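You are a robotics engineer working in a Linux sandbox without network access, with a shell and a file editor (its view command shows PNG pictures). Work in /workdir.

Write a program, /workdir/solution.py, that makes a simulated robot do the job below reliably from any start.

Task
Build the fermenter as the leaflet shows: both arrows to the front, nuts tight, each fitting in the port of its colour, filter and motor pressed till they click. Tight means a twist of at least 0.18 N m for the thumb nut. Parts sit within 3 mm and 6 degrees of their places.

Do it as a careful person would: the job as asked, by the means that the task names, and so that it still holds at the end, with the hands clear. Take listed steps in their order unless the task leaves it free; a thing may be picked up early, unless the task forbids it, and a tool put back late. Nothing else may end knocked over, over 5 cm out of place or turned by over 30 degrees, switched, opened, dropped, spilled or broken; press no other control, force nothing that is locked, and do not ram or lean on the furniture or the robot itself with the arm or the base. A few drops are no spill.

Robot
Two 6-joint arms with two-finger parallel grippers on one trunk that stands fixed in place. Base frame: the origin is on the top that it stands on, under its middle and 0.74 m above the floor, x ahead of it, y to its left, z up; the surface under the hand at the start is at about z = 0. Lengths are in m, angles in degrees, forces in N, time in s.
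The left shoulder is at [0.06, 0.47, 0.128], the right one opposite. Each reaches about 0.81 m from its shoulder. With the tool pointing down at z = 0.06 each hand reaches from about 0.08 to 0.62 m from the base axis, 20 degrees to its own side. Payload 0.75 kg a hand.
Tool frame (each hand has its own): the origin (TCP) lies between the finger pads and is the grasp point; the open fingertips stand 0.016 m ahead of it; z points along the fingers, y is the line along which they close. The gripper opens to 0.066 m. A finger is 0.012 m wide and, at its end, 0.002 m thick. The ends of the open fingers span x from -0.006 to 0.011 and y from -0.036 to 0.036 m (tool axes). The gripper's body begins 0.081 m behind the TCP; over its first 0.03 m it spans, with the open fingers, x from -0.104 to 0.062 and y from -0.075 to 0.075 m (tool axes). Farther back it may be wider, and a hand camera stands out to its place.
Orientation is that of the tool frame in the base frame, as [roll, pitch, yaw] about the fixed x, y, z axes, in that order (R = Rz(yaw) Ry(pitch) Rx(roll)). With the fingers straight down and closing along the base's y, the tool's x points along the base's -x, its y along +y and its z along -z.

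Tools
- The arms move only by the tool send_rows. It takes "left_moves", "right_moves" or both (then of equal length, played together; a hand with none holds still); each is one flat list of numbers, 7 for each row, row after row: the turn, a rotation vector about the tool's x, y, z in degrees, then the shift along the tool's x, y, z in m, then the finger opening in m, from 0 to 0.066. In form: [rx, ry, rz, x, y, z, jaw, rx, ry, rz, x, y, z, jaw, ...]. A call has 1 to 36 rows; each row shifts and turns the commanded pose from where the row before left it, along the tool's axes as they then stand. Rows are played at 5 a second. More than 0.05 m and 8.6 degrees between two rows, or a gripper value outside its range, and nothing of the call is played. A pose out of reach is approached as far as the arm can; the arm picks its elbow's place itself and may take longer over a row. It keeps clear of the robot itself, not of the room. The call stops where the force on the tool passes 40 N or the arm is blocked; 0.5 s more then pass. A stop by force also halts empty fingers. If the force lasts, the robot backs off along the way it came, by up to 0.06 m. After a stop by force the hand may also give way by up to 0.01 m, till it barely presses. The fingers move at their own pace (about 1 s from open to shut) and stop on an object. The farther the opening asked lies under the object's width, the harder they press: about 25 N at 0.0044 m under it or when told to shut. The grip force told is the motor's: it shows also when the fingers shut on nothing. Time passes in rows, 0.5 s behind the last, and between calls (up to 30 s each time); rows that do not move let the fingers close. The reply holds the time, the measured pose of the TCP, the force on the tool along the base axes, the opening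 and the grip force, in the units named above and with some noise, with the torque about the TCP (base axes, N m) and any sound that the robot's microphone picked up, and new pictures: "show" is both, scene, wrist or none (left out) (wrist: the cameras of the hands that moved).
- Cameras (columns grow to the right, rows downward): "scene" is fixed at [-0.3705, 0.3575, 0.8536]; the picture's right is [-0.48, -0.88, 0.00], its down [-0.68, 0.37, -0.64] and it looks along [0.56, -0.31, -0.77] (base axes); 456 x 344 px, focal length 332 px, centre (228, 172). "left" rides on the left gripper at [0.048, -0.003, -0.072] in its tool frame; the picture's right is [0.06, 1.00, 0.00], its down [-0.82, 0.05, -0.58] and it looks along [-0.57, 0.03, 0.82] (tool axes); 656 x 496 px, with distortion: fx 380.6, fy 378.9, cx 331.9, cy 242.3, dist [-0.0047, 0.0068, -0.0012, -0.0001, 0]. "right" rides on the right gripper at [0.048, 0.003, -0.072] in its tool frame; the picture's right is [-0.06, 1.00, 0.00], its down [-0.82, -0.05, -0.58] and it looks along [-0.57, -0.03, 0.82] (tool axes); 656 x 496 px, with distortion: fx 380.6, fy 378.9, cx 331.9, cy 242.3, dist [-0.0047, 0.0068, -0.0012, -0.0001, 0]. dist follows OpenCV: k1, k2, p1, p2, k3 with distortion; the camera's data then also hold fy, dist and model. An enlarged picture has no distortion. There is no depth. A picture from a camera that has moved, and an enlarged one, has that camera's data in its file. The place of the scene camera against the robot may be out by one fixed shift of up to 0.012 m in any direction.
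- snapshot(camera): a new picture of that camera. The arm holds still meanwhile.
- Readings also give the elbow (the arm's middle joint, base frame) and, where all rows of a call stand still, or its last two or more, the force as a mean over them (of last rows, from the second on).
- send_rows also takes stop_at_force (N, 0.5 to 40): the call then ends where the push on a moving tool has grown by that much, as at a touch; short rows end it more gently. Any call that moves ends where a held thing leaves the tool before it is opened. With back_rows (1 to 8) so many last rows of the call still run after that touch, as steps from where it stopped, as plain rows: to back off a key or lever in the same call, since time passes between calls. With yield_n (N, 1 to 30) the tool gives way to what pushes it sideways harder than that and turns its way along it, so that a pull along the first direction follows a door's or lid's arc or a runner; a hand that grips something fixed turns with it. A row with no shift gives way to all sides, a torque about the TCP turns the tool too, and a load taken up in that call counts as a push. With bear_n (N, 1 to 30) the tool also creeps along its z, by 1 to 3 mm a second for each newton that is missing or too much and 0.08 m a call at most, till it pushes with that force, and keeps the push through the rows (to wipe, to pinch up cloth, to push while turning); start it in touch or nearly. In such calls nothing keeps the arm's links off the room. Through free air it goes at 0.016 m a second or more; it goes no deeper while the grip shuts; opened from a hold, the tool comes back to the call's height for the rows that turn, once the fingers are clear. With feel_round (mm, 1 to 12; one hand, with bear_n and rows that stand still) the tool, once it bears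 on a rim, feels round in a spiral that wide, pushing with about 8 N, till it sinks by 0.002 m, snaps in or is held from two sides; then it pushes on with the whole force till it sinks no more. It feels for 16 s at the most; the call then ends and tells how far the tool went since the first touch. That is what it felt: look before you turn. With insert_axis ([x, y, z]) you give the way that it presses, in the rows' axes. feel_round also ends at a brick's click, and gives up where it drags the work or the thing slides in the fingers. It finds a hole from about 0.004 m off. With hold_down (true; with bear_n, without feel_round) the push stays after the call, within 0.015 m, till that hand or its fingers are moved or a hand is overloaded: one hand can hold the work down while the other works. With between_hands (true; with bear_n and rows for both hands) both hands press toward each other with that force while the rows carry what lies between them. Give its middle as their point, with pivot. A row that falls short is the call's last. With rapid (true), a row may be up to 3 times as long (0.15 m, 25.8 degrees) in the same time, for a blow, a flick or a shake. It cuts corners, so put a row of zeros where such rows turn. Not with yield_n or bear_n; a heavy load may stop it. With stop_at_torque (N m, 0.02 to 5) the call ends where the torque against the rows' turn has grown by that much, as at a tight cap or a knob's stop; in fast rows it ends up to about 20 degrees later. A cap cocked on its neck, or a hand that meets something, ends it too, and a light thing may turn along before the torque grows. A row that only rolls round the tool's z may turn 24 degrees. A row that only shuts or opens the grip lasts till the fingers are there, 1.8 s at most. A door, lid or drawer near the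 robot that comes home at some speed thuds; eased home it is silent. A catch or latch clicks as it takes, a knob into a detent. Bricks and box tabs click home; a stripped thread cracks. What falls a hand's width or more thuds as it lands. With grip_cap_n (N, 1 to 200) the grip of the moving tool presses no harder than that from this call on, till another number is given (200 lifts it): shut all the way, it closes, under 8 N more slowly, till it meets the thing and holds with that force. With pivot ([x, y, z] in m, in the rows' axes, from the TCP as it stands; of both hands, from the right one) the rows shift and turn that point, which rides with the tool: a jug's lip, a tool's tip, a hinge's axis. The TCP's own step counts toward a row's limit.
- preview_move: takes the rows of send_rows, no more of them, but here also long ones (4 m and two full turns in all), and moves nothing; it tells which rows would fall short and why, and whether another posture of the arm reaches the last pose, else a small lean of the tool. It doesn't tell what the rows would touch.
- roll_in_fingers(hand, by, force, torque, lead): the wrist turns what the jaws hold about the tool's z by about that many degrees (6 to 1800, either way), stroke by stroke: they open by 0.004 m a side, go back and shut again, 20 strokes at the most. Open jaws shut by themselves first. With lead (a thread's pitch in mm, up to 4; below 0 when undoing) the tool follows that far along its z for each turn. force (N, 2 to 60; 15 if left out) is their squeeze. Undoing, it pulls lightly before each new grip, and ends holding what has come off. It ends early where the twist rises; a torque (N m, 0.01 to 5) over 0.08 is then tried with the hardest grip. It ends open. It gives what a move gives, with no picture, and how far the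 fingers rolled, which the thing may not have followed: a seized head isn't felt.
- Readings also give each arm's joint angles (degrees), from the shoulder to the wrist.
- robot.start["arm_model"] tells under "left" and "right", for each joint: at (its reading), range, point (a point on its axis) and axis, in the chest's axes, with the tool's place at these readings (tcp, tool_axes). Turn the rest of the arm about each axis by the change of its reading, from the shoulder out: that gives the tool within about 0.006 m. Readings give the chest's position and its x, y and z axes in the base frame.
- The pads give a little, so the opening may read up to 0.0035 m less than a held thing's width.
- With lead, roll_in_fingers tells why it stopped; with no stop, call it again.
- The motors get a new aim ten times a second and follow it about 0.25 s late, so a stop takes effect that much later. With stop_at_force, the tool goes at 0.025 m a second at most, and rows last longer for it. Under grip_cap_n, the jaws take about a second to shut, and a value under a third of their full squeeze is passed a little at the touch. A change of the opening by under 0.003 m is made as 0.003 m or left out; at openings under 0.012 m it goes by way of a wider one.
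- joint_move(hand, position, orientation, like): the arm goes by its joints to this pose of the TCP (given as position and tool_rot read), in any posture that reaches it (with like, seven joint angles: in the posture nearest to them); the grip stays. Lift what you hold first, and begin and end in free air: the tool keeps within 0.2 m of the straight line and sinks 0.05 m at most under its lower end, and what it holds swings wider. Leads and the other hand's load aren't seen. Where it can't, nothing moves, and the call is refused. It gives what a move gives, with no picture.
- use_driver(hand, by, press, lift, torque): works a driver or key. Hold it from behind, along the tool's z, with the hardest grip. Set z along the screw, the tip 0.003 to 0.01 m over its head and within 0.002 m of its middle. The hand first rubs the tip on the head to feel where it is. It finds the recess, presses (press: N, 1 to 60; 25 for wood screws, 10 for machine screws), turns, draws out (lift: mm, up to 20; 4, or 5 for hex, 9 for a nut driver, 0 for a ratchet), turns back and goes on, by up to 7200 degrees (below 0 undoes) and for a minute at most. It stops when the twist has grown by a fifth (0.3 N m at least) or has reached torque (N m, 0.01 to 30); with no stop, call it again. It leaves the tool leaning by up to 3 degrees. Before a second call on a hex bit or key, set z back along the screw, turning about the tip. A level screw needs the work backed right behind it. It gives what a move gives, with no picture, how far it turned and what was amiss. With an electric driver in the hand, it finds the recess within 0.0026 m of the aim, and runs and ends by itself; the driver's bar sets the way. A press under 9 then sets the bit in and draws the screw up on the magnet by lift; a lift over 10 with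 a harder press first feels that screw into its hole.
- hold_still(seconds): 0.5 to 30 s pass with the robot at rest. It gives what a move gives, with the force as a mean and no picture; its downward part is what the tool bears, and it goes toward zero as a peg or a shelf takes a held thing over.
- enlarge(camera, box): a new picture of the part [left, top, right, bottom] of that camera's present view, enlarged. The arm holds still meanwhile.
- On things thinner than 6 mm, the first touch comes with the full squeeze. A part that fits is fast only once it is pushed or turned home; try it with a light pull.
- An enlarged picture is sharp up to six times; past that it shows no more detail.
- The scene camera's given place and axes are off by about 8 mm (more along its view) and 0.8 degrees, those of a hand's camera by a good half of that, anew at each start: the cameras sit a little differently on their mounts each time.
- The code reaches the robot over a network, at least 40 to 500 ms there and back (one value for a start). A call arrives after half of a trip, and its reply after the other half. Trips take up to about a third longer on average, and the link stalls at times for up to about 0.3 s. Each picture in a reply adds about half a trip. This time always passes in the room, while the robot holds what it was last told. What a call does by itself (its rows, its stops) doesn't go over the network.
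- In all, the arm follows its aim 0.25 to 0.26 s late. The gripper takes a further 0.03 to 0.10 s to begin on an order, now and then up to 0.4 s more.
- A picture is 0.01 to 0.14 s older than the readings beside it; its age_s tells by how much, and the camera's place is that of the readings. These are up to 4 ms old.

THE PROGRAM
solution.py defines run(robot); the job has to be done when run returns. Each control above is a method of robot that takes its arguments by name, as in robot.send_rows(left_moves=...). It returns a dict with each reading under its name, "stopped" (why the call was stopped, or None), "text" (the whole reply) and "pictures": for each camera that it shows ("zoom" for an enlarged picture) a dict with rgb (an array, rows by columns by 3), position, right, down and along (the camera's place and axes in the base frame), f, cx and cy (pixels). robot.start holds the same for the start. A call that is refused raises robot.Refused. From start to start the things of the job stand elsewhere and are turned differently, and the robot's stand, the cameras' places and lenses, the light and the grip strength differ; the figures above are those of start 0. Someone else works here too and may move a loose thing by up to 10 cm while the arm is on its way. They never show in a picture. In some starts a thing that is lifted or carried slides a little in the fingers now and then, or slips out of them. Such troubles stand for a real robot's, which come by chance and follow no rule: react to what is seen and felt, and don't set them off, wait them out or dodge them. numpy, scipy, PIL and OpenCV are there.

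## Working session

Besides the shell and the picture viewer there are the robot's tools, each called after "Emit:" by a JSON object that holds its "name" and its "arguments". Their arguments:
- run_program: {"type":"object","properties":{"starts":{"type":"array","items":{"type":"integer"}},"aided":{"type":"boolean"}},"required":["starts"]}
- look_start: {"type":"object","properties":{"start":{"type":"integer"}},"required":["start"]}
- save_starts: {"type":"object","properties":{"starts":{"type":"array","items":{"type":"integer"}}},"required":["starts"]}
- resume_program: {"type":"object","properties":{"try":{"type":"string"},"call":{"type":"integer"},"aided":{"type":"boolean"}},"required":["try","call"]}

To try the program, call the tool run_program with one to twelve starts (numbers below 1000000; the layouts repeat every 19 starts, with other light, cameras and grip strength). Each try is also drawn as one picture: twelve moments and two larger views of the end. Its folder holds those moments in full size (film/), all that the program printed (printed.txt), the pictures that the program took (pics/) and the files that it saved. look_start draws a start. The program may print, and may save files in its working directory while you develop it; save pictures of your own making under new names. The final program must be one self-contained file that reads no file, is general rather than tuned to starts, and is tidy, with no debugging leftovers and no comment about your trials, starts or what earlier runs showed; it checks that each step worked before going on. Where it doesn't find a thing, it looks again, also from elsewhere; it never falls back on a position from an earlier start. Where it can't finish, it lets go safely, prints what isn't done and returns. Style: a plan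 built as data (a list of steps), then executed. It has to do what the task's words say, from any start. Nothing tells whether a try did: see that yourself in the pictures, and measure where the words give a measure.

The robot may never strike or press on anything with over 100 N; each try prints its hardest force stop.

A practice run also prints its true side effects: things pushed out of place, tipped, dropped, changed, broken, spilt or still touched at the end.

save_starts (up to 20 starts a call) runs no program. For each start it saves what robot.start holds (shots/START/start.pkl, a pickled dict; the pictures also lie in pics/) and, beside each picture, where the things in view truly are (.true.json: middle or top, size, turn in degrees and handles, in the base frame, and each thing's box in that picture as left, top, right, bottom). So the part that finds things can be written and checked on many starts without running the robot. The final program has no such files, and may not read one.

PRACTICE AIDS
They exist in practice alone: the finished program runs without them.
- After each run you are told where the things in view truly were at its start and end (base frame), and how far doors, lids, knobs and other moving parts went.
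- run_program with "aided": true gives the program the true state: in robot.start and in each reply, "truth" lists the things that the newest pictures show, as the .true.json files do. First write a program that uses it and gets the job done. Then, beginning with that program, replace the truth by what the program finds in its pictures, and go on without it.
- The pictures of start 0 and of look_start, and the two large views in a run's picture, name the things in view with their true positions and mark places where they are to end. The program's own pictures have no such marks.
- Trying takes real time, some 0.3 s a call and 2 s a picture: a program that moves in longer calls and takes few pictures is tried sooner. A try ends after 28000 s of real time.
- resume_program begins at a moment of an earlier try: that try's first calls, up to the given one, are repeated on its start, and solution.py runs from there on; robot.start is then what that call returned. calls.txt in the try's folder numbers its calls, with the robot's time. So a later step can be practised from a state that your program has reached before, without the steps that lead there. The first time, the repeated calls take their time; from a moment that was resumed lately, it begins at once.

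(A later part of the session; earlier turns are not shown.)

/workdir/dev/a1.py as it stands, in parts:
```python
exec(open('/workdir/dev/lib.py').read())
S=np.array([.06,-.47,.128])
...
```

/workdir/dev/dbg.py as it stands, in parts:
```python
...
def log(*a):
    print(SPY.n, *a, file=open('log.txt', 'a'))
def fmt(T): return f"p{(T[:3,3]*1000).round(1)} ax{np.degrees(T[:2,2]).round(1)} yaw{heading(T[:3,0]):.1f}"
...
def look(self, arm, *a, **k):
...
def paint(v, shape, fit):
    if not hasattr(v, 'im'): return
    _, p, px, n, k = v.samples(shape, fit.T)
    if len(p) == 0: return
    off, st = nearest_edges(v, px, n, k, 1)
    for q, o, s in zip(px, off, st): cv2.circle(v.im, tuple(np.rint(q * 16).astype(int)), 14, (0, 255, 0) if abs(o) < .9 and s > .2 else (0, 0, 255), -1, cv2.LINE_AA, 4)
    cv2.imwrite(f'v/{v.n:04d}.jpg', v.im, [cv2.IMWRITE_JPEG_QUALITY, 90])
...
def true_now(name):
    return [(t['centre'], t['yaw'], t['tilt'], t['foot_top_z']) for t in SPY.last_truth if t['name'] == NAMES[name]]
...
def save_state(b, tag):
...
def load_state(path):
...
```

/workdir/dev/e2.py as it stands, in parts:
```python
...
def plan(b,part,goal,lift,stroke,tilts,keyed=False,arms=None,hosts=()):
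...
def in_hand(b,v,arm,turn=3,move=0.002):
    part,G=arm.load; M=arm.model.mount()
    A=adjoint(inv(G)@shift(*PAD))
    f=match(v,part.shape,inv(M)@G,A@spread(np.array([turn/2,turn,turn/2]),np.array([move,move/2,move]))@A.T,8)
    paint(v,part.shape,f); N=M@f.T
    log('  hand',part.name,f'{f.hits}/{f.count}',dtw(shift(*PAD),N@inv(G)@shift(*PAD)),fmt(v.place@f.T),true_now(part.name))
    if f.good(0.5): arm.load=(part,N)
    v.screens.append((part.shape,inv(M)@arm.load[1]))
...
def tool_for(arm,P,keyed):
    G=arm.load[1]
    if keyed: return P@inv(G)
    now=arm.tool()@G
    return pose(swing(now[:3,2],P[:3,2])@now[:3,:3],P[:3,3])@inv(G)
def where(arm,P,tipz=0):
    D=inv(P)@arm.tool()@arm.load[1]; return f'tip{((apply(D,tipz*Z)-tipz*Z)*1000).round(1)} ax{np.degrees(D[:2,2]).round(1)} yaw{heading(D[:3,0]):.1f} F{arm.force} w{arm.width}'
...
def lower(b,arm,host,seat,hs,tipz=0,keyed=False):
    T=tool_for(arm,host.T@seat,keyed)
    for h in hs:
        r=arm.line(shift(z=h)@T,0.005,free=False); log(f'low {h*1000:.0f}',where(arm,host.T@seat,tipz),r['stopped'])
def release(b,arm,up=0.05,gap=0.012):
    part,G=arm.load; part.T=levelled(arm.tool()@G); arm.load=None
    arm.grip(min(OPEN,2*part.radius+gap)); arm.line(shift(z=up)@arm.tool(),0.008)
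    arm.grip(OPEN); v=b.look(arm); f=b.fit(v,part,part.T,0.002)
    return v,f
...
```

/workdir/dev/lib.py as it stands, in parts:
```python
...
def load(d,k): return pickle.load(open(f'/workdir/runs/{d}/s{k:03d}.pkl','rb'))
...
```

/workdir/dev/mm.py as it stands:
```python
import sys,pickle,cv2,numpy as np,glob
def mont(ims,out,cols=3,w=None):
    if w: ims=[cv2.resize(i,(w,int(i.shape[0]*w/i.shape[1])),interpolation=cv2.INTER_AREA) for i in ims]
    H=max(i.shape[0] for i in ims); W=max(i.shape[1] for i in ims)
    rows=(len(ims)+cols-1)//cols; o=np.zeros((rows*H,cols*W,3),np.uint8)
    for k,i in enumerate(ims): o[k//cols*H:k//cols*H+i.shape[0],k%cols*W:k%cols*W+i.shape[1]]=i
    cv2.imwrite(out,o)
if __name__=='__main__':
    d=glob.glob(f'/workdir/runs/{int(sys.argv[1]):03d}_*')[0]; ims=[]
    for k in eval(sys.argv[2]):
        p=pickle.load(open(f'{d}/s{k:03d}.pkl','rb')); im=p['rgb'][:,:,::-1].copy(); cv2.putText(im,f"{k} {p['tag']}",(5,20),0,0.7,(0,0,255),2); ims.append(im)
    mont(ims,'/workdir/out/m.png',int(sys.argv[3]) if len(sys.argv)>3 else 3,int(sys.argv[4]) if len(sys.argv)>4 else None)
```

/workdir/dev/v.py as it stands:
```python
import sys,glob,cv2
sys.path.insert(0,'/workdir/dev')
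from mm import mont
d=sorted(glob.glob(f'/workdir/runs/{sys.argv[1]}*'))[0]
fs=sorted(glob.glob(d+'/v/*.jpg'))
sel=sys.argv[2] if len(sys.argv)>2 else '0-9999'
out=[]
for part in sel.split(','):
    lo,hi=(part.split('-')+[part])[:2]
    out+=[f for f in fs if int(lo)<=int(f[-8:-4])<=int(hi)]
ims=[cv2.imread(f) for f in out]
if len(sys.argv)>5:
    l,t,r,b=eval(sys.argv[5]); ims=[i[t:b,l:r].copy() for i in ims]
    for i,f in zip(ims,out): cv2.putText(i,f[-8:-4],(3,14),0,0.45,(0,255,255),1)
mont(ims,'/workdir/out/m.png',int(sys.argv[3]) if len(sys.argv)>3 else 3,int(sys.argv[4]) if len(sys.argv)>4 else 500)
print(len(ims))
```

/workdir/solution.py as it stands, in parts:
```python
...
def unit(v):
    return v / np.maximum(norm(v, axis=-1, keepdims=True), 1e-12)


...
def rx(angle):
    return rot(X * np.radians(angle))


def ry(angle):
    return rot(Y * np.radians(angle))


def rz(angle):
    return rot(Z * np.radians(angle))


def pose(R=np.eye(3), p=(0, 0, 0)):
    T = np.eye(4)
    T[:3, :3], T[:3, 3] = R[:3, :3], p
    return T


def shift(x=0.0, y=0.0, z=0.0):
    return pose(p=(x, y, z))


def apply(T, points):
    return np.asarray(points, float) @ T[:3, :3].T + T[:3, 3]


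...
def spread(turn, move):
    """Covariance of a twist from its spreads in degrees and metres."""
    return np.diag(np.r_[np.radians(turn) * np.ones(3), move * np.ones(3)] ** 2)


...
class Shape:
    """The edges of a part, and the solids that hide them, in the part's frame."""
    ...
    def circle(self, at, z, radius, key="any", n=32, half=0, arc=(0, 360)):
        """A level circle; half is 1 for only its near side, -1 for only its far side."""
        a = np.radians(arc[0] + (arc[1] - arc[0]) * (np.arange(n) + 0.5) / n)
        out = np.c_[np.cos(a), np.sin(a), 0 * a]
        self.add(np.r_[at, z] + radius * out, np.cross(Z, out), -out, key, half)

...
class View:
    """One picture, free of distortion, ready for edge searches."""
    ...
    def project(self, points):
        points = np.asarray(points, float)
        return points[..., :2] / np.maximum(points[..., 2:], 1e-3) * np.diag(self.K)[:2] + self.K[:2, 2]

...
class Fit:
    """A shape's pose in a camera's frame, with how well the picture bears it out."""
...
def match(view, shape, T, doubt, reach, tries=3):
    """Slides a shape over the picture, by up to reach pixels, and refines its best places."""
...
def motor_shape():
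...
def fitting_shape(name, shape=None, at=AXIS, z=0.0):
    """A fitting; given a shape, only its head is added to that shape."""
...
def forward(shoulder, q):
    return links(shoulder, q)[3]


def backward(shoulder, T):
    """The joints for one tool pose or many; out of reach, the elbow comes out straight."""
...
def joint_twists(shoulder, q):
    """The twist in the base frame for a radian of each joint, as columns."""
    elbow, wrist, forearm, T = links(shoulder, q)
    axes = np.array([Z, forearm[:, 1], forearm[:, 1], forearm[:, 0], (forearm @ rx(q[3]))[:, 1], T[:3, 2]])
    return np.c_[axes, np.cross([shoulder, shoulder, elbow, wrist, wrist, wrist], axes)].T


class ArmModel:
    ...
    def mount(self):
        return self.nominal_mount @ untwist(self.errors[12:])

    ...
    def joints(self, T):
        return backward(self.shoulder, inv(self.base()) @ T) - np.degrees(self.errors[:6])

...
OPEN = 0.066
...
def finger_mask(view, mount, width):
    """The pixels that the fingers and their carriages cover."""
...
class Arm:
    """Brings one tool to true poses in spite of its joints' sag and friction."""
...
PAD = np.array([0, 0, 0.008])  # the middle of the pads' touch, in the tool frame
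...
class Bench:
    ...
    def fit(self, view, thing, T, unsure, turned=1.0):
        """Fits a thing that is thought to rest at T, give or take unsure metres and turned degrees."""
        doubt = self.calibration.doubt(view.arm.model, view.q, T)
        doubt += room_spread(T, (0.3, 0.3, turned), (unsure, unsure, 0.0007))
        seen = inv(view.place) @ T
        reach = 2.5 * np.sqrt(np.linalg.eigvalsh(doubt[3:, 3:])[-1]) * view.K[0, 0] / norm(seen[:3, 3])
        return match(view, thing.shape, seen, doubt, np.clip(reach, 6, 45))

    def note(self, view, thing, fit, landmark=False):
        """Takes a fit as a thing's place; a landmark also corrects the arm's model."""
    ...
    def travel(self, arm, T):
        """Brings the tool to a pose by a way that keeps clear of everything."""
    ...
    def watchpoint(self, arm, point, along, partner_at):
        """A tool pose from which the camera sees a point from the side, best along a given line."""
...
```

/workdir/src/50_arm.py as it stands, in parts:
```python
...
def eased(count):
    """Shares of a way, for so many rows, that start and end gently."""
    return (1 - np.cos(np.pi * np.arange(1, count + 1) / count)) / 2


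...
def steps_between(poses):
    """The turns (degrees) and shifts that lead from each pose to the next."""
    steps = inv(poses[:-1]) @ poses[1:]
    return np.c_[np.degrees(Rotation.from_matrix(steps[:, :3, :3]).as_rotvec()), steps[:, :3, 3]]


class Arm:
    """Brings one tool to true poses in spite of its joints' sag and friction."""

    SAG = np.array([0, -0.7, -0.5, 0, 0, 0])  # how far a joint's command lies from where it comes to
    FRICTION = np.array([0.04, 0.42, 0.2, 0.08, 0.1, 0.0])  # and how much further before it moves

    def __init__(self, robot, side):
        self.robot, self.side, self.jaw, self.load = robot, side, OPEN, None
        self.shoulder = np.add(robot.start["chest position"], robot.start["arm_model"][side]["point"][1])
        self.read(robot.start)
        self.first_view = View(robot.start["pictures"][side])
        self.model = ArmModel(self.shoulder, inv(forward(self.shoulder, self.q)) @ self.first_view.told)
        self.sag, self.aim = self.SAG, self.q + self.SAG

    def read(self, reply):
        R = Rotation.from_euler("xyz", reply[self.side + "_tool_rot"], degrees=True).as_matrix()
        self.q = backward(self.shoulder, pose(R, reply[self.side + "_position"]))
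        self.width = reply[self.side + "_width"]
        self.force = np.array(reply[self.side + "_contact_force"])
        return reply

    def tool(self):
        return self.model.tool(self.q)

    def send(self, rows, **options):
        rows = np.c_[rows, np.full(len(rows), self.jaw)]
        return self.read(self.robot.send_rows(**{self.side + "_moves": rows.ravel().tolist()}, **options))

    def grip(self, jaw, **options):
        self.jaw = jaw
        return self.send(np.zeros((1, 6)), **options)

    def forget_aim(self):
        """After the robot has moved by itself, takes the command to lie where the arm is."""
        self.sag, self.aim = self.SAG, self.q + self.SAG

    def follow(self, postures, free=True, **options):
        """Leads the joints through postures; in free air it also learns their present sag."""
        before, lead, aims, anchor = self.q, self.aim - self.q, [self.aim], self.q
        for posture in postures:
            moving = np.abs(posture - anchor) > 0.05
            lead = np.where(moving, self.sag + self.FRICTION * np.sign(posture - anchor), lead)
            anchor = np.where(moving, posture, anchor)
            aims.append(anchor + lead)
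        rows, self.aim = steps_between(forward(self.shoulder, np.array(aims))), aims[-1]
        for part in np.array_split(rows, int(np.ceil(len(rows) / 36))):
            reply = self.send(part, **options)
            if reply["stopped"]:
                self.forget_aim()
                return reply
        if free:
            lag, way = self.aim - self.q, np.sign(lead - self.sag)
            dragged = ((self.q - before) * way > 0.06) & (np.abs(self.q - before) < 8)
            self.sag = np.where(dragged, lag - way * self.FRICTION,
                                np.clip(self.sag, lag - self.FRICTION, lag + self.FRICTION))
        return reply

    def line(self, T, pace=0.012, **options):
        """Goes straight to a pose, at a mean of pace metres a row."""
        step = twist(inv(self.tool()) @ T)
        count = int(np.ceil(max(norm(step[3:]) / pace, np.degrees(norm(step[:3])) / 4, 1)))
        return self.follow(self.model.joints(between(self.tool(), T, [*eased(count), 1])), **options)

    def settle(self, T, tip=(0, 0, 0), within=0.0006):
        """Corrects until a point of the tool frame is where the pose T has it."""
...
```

View /workdir/out/m.png

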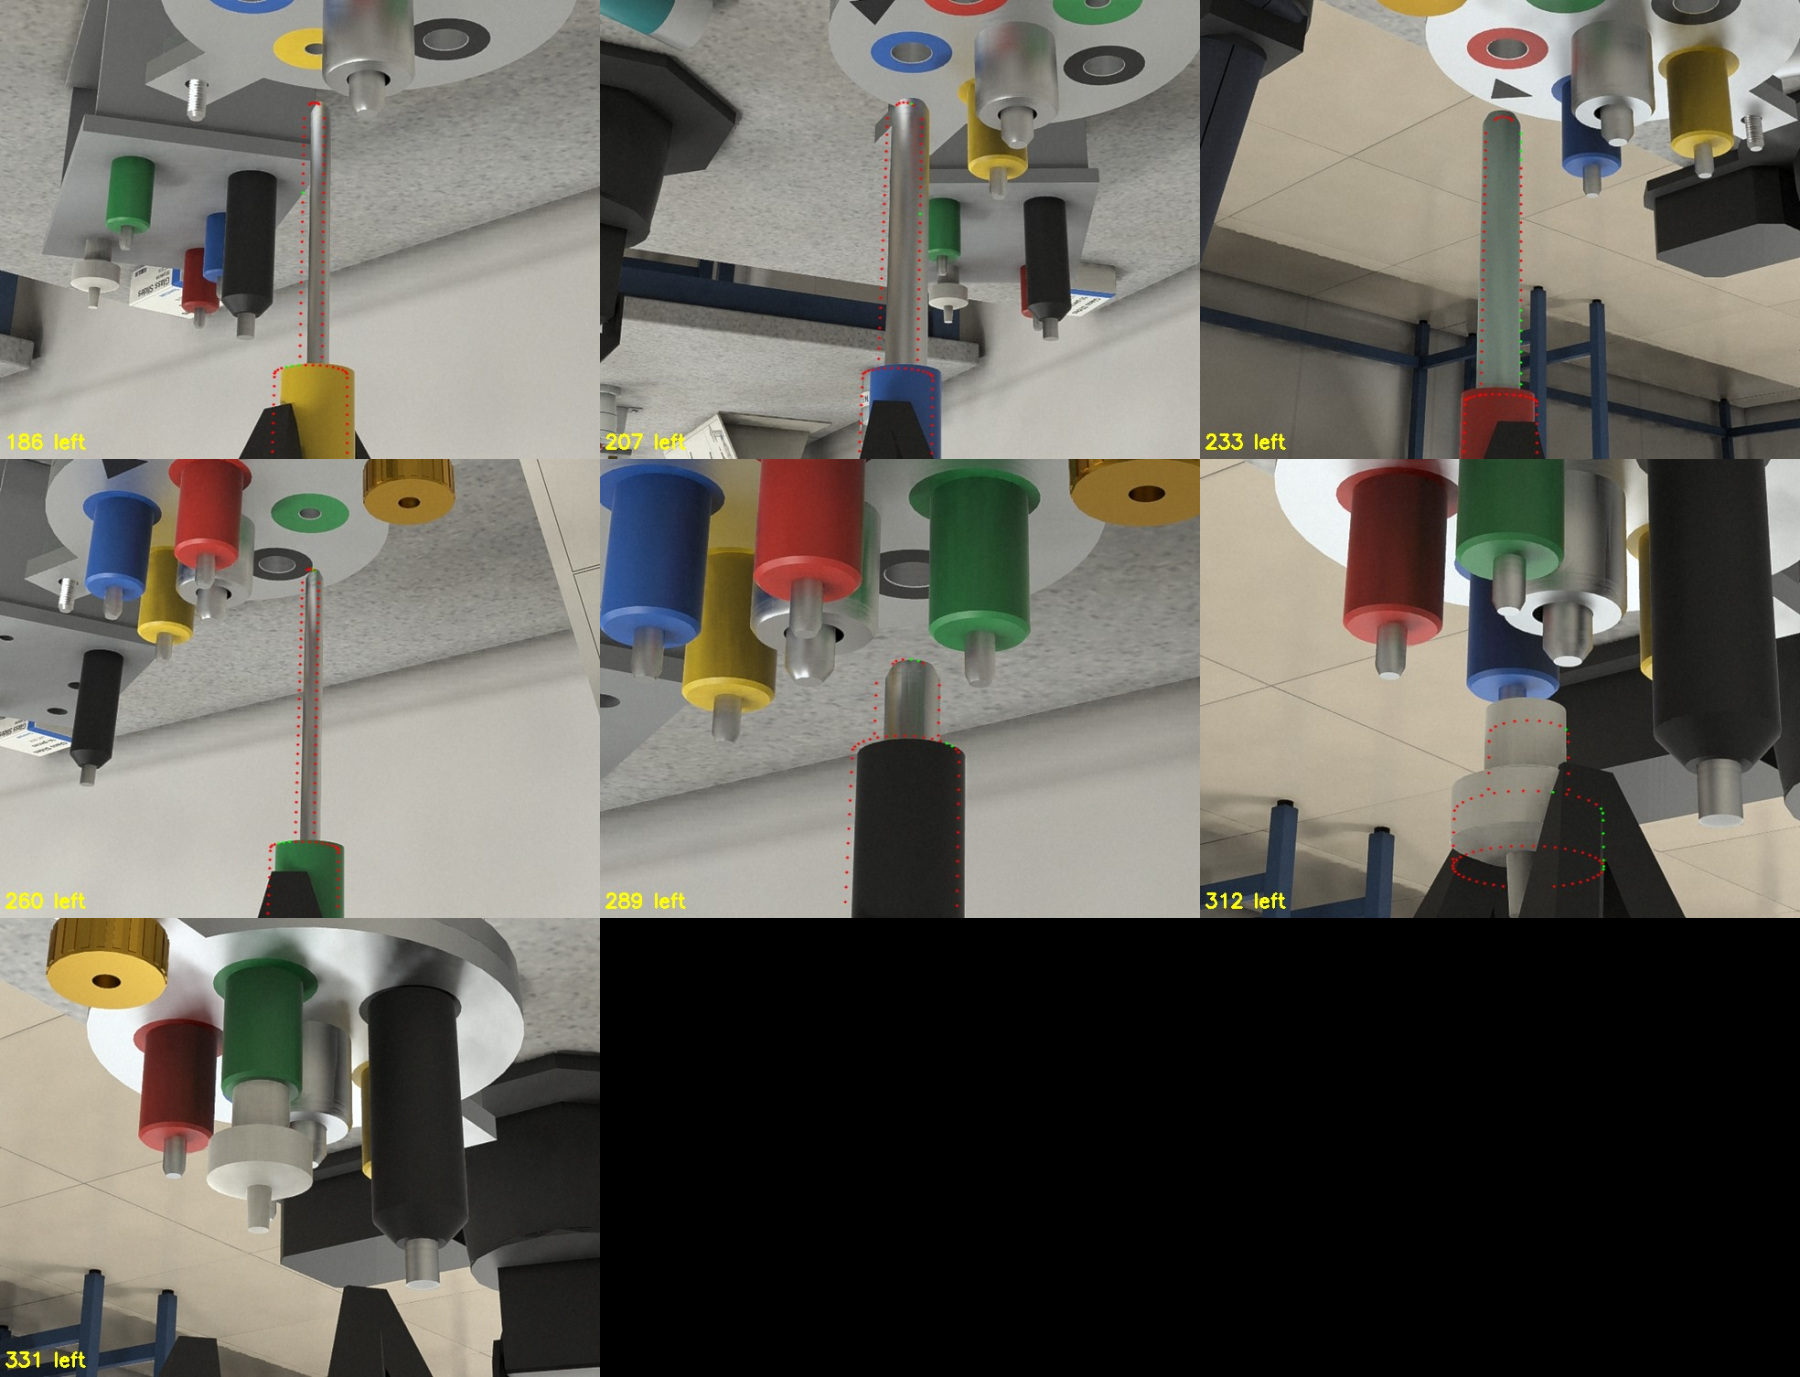

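```bash
cd /workdir && python - <<'E'
s=open('src/50_arm.py').read()
s=s.replace('''    def __init__(self, robot, side):''','''    STIFFNESS = np.radians([43, 265, 227, 78, 37, 10])  # N m a degree

    def __init__(self, robot, side):''').replace("before it moves\n\n    STIFF","before it moves\n    STIFF")
s=s.replace('''    def forget_aim(self):
        """After the robot has moved by itself, takes the command to lie where the arm is."""
        self.sag, self.aim = self.SAG, self.q + self.SAG
''','''    def play(self, aims, **options):
        """Commands the joints to one aim after the other."""
        rows, self.aim = steps_between(forward(self.shoulder, np.vstack([self.aim, aims]))), aims[-1]
        for part in np.array_split(rows, int(np.ceil(len(rows) / 36))):
            reply = self.send(part, **options)
            if reply["stopped"]:
                self.aim = self.q
                break
        return reply
''')
s=s.replace("self.aim - self.q, [self.aim], self.q","self.aim - self.q, [], self.q")
s=s.replace('''        rows, self.aim = steps_between(forward(self.shoulder, np.array(aims))), aims[-1]
        for part in np.array_split(rows, int(np.ceil(len(rows) / 36))):
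            reply = self.send(part, **options)
            if reply["stopped"]:
                self.forget_aim()
                return reply
        if free:''','''        reply = self.play(aims, **options)
        if free and not reply["stopped"]:''')
s=s.rstrip()+'''

    def press(self, force, point, rows=4):
        """Bears down with so many newtons at a point that rests on something."""
        torques = joint_twists(self.shoulder, self.q).T @ np.r_[np.cross(point, -force * Z), -force * Z]
        aim = self.q + self.sag + torques / self.STIFFNESS + self.FRICTION * np.tanh(torques)
        return self.play(self.aim + np.outer([*eased(rows), 1], aim - self.aim))


'''
open('src/50_arm.py','w').write(s)
E
cat > dev/e3.py <<'E'
@guard
def run():
    b=load_state('/workdir/runs/017_start14/state_filter.pkl'); SPY.n=330; th=b.things
    plate=th['plate']; W=b.arms[0]; part=th['motor']; n='motor'
    seat=shift(z=0.016); stroke=0.028
    arm,G,G2=plan(b,part,plate.T@seat,0.05,stroke,(-70,-60,-50,-40,40,50,60,70),arms=b.arms[1:])
    E=shift(z=stroke+0.02)@plate.T@seat@G2; mid=(plate.T@seat)[:3,3]+Z*(0.05)
    b.travel(W,b.watchpoint(W,mid,E[:3,1],[arm.q,arm.model.joints(E),arm.model.joints(plate.T@seat@G2)]))
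    arm.jaw=OPEN; T=part.T@G
    b.travel(arm,pose(T,apply(part.T,0.04*Z))@shift(*-apply(arm.model.mount()@pose(rx(12)),0.19*Z))); v=b.look(arm)
    f=b.fit(v,part,part.T,0.004,3); b.note(v,part,f)
    T=part.T@G; arm.jaw=2*part.radius+0.02
    b.travel(arm,shift(z=0.04)@T); arm.line(T,0.006); arm.settle(T,PAD)
    arm.grip(0); arm.load=(part,inv(arm.tool())@part.T); part.T=None
    arm.line(shift(z=0.05)@arm.tool(),0.007); G0=arm.load; in_hand(b,b.look(arm),arm); arm.load=G0
    b.travel(arm,E); v=b.look(arm); in_hand(b,v,arm); arm.load=G0; f=b.fit(v,plate,plate.T,0.001,0.3)
    v=b.look(W,mid,0.09); paint(v,part.shape,Fit(inv(v.place)@arm.tool()@arm.load[1])); log('side',n,fmt(arm.tool()@arm.load[1]),true_now(n))
    T=tool_for(arm,shift(z=stroke+0.003)@plate.T@seat,False); arm.line(T); arm.settle(T,arm.load[1][:3,3]); save_state(b,n+'h')
    lower(b,arm,plate,seat,[stroke-0.009,0.012])
    for F in (4,4,8,12,16,20,24):
        r=arm.press(F,(arm.tool()@arm.load[1])[:3,3]); log('press',F,where(arm,plate.T@seat),r.get('heard'))
        if 'heard' in r['text']: break
    v=b.look(W,mid,0.07); paint(v,part.shape,Fit(inv(v.place)@arm.tool()@arm.load[1])); log('side',n,fmt(arm.tool()@arm.load[1]),true_now(n))
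    arm.press(0,mid)
    release(b,arm,gap=0.012); save_state(b,n)
E
cat src/*.py dev/dbg.py dev/e2.py dev/e3.py > solution.py
```

```text
(no output)
```

Emit:
{"name": "resume_program", "arguments": {"try": "017_start14", "call": 330, "aided": true}}

```text
start 14: the program ran to its end; ended at 653 s after 32 calls; force stops 0; side effects: none; picture: runs/018_start14/film.png
truly, at the start (base frame, m): stirrer shaft middle [0.218, 0.132, 0.073], turned 1.0 degrees; head plate middle [0.049, 0.161, 0.017], turned 16.0 degrees; acidity probe middle [0.351, -0.355, 0.082], turned -63.0 degrees; oxygen probe middle [0.326, -0.306, 0.082], turned -63.0 degrees; temperature probe middle [0.276, -0.332, 0.084], turned -63.0 degrees; air pipe middle [0.251, -0.283, 0.079], turned -63.0 degrees; condenser middle [0.301, -0.257, 0.131], turned -63.0 degrees; thumb nut middle [0.038, 0.314, 0.009], turned -43.0 degrees; thumb nut middle [0.27, 0.23, 0.009], turned 177.0 degrees; air filter middle [0.301, -0.381, 0.122], turned 117.0 degrees; stirrer motor middle [0.065, -0.276, 0.018], turned 156.0 degrees; probe holder middle [0.301, -0.319, 0.057], turned -63.0 degrees; reagent jar cap middle [0.548, 0.56, 0.098], turned -75.0 degrees; reagent jar middle [0.548, 0.56, 0.052], turned -75.0 degrees; leaflet middle [0.432, 0.197, 0.133], turned -90.0 degrees; fermenter stand middle [0.168, -0.05, 0.079], turned -90.0 degrees
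truly, at the end (base frame, m): stirrer shaft middle [0.169, -0.051, 0.109], turned -22.0 degrees; head plate middle [0.168, -0.05, 0.155], turned -90.0 degrees; acidity probe middle [0.141, -0.029, 0.124], turned 48.0 degrees; oxygen probe middle [0.141, -0.069, 0.124], turned -117.0 degrees; temperature probe middle [0.178, -0.082, 0.127], turned -11.0 degrees; air pipe middle [0.179, -0.017, 0.121], turned -50.0 degrees; condenser middle [0.203, -0.049, 0.173], turned -30.0 degrees; thumb nut middle [0.038, 0.314, 0.009], turned -43.0 degrees; thumb nut middle [0.168, 0.028, 0.154], turned 83.0 degrees; air filter middle [0.178, -0.017, 0.194], turned -152.0 degrees; stirrer motor middle [0.168, -0.049, 0.204], turned -13.0 degrees; fermenter stand middle [0.168, -0.05, 0.079], turned -90.0 degrees; leaflet middle [0.432, 0.197, 0.133], turned -90.0 degrees; probe holder middle [0.301, -0.319, 0.057], turned -63.0 degrees
```

```bash
cd /workdir && sed 's/ yaw[-0-9.]*//; s/  */ /g; s/ None$//' runs/018*/log.txt ; python dev/v.py 018 0-999 3 520
```

```text
330 plan motor 17.39 right (-40, np.int64(180), np.int64(80))
334 fit motor 121/150 p[ 102.9 -291.6 17.9] ax[-52.5 22.9] d [-0. 1.3 -0.1] [([0.065, -0.276, 0.018], 156.0, 90, [0.0, 0.036])]
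341 hand motor 11/27 [ 0.2 -0.1 0.1 1.1 0.3 -0.6] p[ 102.4 -293.3 65.3] ax[-52.3 23.3] [([0.065, -0.278, 0.066], -177.0, 90, [0.048, 0.084])]
343 hand motor 14/25 [-0. 0.5 -0. 1.3 -0.2 -2.1] p[170.6 -50.5 202.9] ax[-0.3 1.4] [([0.172, -0.05, 0.244], -11.0, 1, [0.202, 0.286])]
343 fit plate 38/79 p[167.7 -49.3 138.3] ax[-0. 0.] d [-0.6 -0.3 -0.1] [([0.168, -0.05, 0.155], -90.0, 0, [0.138, 0.173])]
344 side motor p[171. -50.2 200.4] ax[-0.8 1.5] [([0.172, -0.05, 0.244], -11.0, 1, [0.202, 0.286])]
347 STATE motorh
348 low 19 tip[ 0.9 -0.2 21. ] ax[-0.1 0. ] F[ 9.4 15.2 2.2] w0.035
349 low 12 tip[ 1.7 -1.4 14.3] ax[-0.2 0.3] F[4.3 7.4 1.8] w0.035
350 press 4 tip[ 0.8 -1.7 12.4] ax[0.2 0.4] F[ 2.2 6.1 -1.4] w0.035
351 press 4 tip[ 0.4 -1.6 10.6] ax[0.3 0.5] F[5.9 9.9 2.9] w0.035
352 press 8 tip[ 0.4 -1.7 7.3] ax[0.2 0.6] F[5.4 9.5 6.1] w0.035
353 press 12 tip[ 0. -2. 7.] ax[0.5 0.7] F[ 6. 7.9 14.4] w0.035
354 press 16 tip[-0.2 -2. 6.9] ax[0.5 0.6] F[ 4.6 6.4 18.8] w0.035
355 press 20 tip[-0.4 -2.3 6.6] ax[1. 0.4] F[ 4.6 5.5 21.1] w0.035
356 press 24 tip[-2. -1.6 5.4] ax[1.3 0.3] F[ 2.7 4.5 22.8] w0.035 snap
357 side motor p[166.8 -47. 159.7] ax[ 0.2 -1.3] [([0.168, -0.049, 0.204], -13.0, 0, [0.162, 0.246])]
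362 fit motor 21/133 p[154.1 -42.2 159.6] ax[0.1 0.3] d [-12.7 4.7 -0.1] [([0.168, -0.049, 0.204], -13.0, 0, [0.162, 0.246])]
362 STATE motor
6
```

View /workdir/out/m.png

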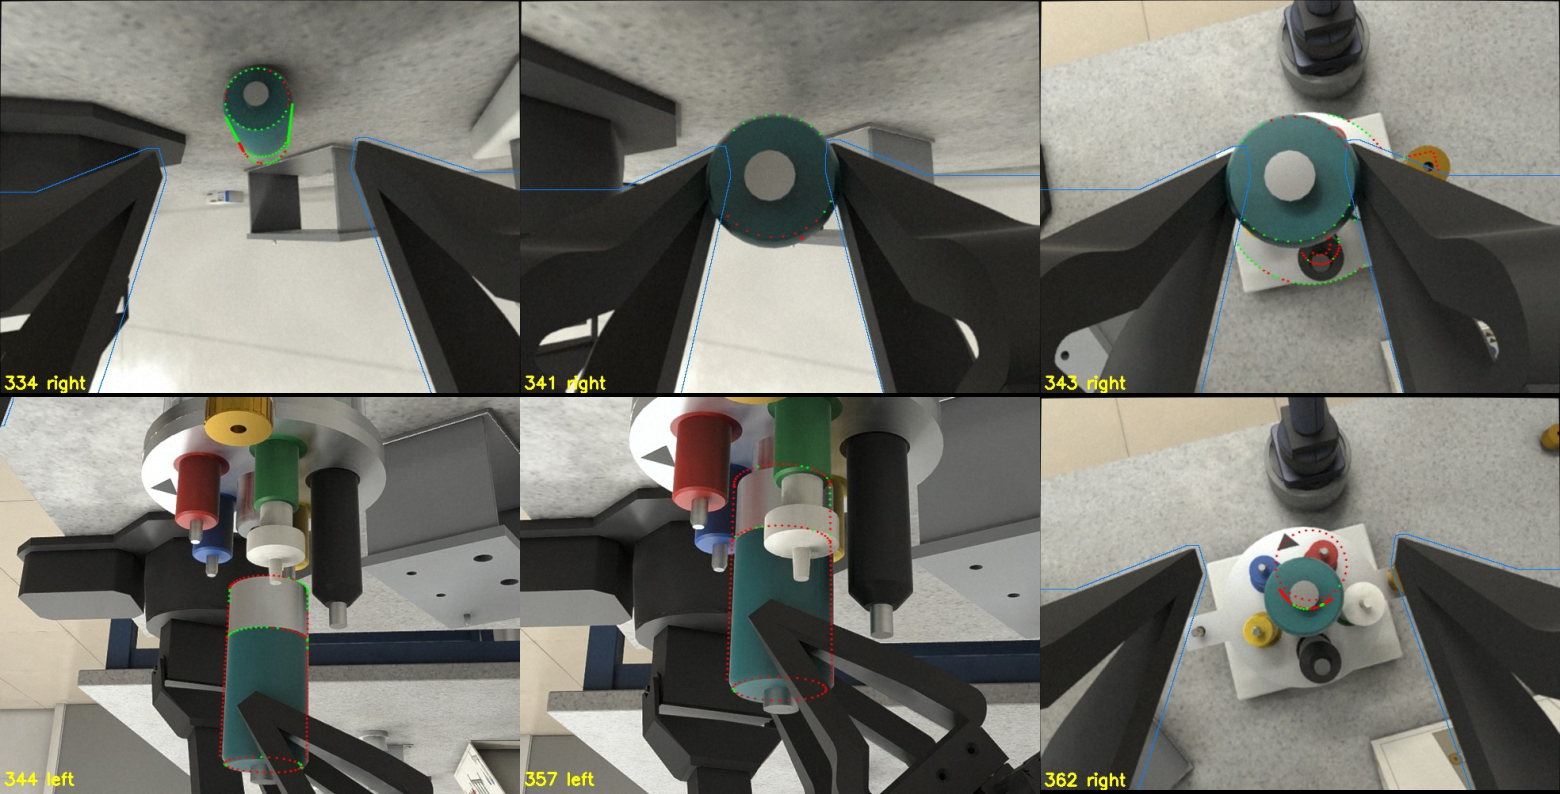

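```bash
cd /workdir && cat >> dev/lib.py <<'E'
import types
def vload(run,n):
    d=pickle.load(open(sorted(glob.glob(f'/workdir/runs/{run}*'))[0]+f'/v/{n:04d}.pkl','rb')); p=d['pic']; p['rgb']=cv2.imdecode(p['rgb'],1)
    v=View(p); v.place=d['place']; v.q=d['q']; m=object.__new__(ArmModel); m.__dict__.update(d['model']); v.model=m
    v.blind=finger_mask(v,m.mount(),d['width']); v.d=d; v.truth=p['truth']; v.n=n; return v
E
cat > dev/prof.py <<'E'
exec(open('/workdir/dev/lib.py').read())
# rectified side profiles: picture resampled on the plane through the part's axis
ims=[]
for run,n,name,lo,hi in (('017',186,'yellow',-.085,-.06),('017',207,'blue',-.09,-.065),('017',233,'red',-.09,-.065),('017',260,'green',-.095,-.07),('017',289,'condenser',-.023,.002),('017',331,'condenser',.052,.077),('017',312,'red',.02,.045),('017',331,'filter',-.002,.023),('017',331,'filter',.013,.038),('018',344,'motor',.062,.087)):
    v=vload(run,n); sh=motor_shape() if name=='motor' else fitting_shape(name)
    T=v.d['things'][name]
    if T is None: T=pickle.load(open(glob.glob(f'runs/{run}*')[0]+f'/v/{n:04d}_part.pk','rb')) if name!='motor' else pose(ry(-.8)@rx(-1.5),(.171,-.0502,.2004))
    else: sh=fitting_shape(name,Shape())
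    f=match(v,sh,inv(v.place)@T,spread(.3,.001),22); T=f.T
    e=inv(T)[:3,3]; side=unit(np.cross(Z,e)); s=12000
    zz,uu=np.meshgrid(hi-np.arange(int((hi-lo)*s))/s,np.arange(-240,240)/s,indexing='ij')
    px=v.project(apply(T,uu[...,None]*side+zz[...,None]*Z)).astype(np.float32)
    im=cv2.remap(v.rgb[:,:,::-1].copy(),px,None,cv2.INTER_CUBIC)
    for z in np.arange(np.ceil(lo*200),hi*200)*5:
        y=int((hi-z/1000)*s); cv2.putText(im,f'{z:.0f}',(0,y+4),0,.45,(0,0,255),1)
        for u in range(-19,20): cv2.circle(im,(240+u*12,y),1 if u%5 else 2,(0,0,255),-1)
    ims.append(im[:,:480])
mont(ims,'out/m.png',4)
E
python dev/prof.py
cat > dev/e1.py <<'E'
def run(robot):
    a=Arm(robot,'left')
    def ok(T):
        q=backward(a.shoulder,shift(z=0.15)@T)
        rows=steps_between(np.array([*forward(a.shoulder,np.linspace(a.q,q,5)),T]))
        t=robot.preview_move(left_moves=np.c_[rows,np.full(len(rows),0.05)].ravel().tolist())['text']
        return 'every row' in t,t
    def least(f,lo,hi):
        for _ in range(5):
            m=(lo+hi)/2; g,t=ok(f(m))
            if g: hi=m
            else: lo=m; least.t=t
        return round(hi,3)
    for z in (0.02,):
      for lean in (15,0,-15,-30):
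        print('own',z,lean,[least(lambda r:pose(rz(-50)@ry(180-lean)@rz(roll),(*(a.shoulder+rz(-50)[:,0]*r)[:2],z)),0.08,0.28) for roll in (0,90,165)])
    print(least.t[:300])
    for z in (0.03,0.2):
        print('pole',z,[least(lambda r:pose(rz(-97)@ry(180)@rz(roll),(0.127*r,0.99*r,z)),0.04,0.24) for roll in (0,90,165)])
    print(least.t[:300])
E
cat src/*.py dev/e1.py > solution.py
```

```text
(no output)
```

Emit:
{"name": "run_program", "arguments": {"starts": [14], "aided": true}}

```text
start 14: the program ran to its end; ended at 20 s after 90 calls; force stops 0; side effects: none; picture: runs/019_start14/film.png
truly, at the start (base frame, m): stirrer shaft middle [0.218, 0.132, 0.073], turned 1.0 degrees; head plate middle [0.049, 0.161, 0.017], turned 16.0 degrees; acidity probe middle [0.351, -0.355, 0.082], turned -63.0 degrees; oxygen probe middle [0.326, -0.306, 0.082], turned -63.0 degrees; temperature probe middle [0.276, -0.332, 0.084], turned -63.0 degrees; air pipe middle [0.251, -0.283, 0.079], turned -63.0 degrees; condenser middle [0.301, -0.257, 0.131], turned -63.0 degrees; thumb nut middle [0.038, 0.314, 0.009], turned -43.0 degrees; thumb nut middle [0.27, 0.23, 0.009], turned 177.0 degrees; air filter middle [0.301, -0.381, 0.122], turned 117.0 degrees; stirrer motor middle [0.065, -0.276, 0.018], turned 156.0 degrees; probe holder middle [0.301, -0.319, 0.057], turned -63.0 degrees; reagent jar cap middle [0.548, 0.56, 0.098], turned -75.0 degrees; reagent jar middle [0.548, 0.56, 0.052], turned -75.0 degrees; leaflet middle [0.432, 0.197, 0.133], turned -90.0 degrees; fermenter stand middle [0.168, -0.05, 0.079], turned -90.0 degrees
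truly, at the end (base frame, m): stirrer shaft middle [0.218, 0.132, 0.073], turned 1.0 degrees; head plate middle [0.049, 0.161, 0.017], turned 16.0 degrees; acidity probe middle [0.351, -0.355, 0.082], turned -63.0 degrees; oxygen probe middle [0.326, -0.306, 0.082], turned -63.0 degrees; temperature probe middle [0.276, -0.332, 0.084], turned -63.0 degrees; air pipe middle [0.251, -0.283, 0.079], turned -63.0 degrees; condenser middle [0.301, -0.257, 0.131], turned -63.0 degrees; thumb nut middle [0.038, 0.314, 0.009], turned -43.0 degrees; thumb nut middle [0.27, 0.23, 0.009], turned 177.0 degrees; air filter middle [0.301, -0.381, 0.122], turned 117.0 degrees; stirrer motor middle [0.065, -0.276, 0.018], turned 156.0 degrees; probe holder middle [0.301, -0.319, 0.057], turned -63.0 degrees; reagent jar cap middle [0.548, 0.56, 0.098], turned -75.0 degrees; reagent jar middle [0.548, 0.56, 0.052], turned -75.0 degrees; leaflet middle [0.432, 0.197, 0.133], turned -90.0 degrees; fermenter stand middle [0.168, -0.05, 0.079], turned -90.0 degrees
own 0.02 15 [0.193, 0.211, 0.211]
own 0.02 0 [0.136, 0.18, 0.155]
own 0.02 -15 [0.124, 0.161, 0.136]
own 0.02 -30 [0.13, 0.155, 0.13]
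left hand would fall short: row 5 (row 5: the arm would meet the robot's body; short by 0.073 m and 0.0 degrees; another posture of the arm reaches the last pose)
pole 0.03 [0.134, 0.102, 0.071]
pole 0.2 [0.046, 0.046, 0.059]
left hand would fall short: row 5 (row 5: the arm would meet the robot's body; short by 0.028 m and 0.0 degrees; no clear posture reaches the last pose from here; it does with the tool turned by [-9.0, -12.0, 0.0] degrees about the base axes)
```

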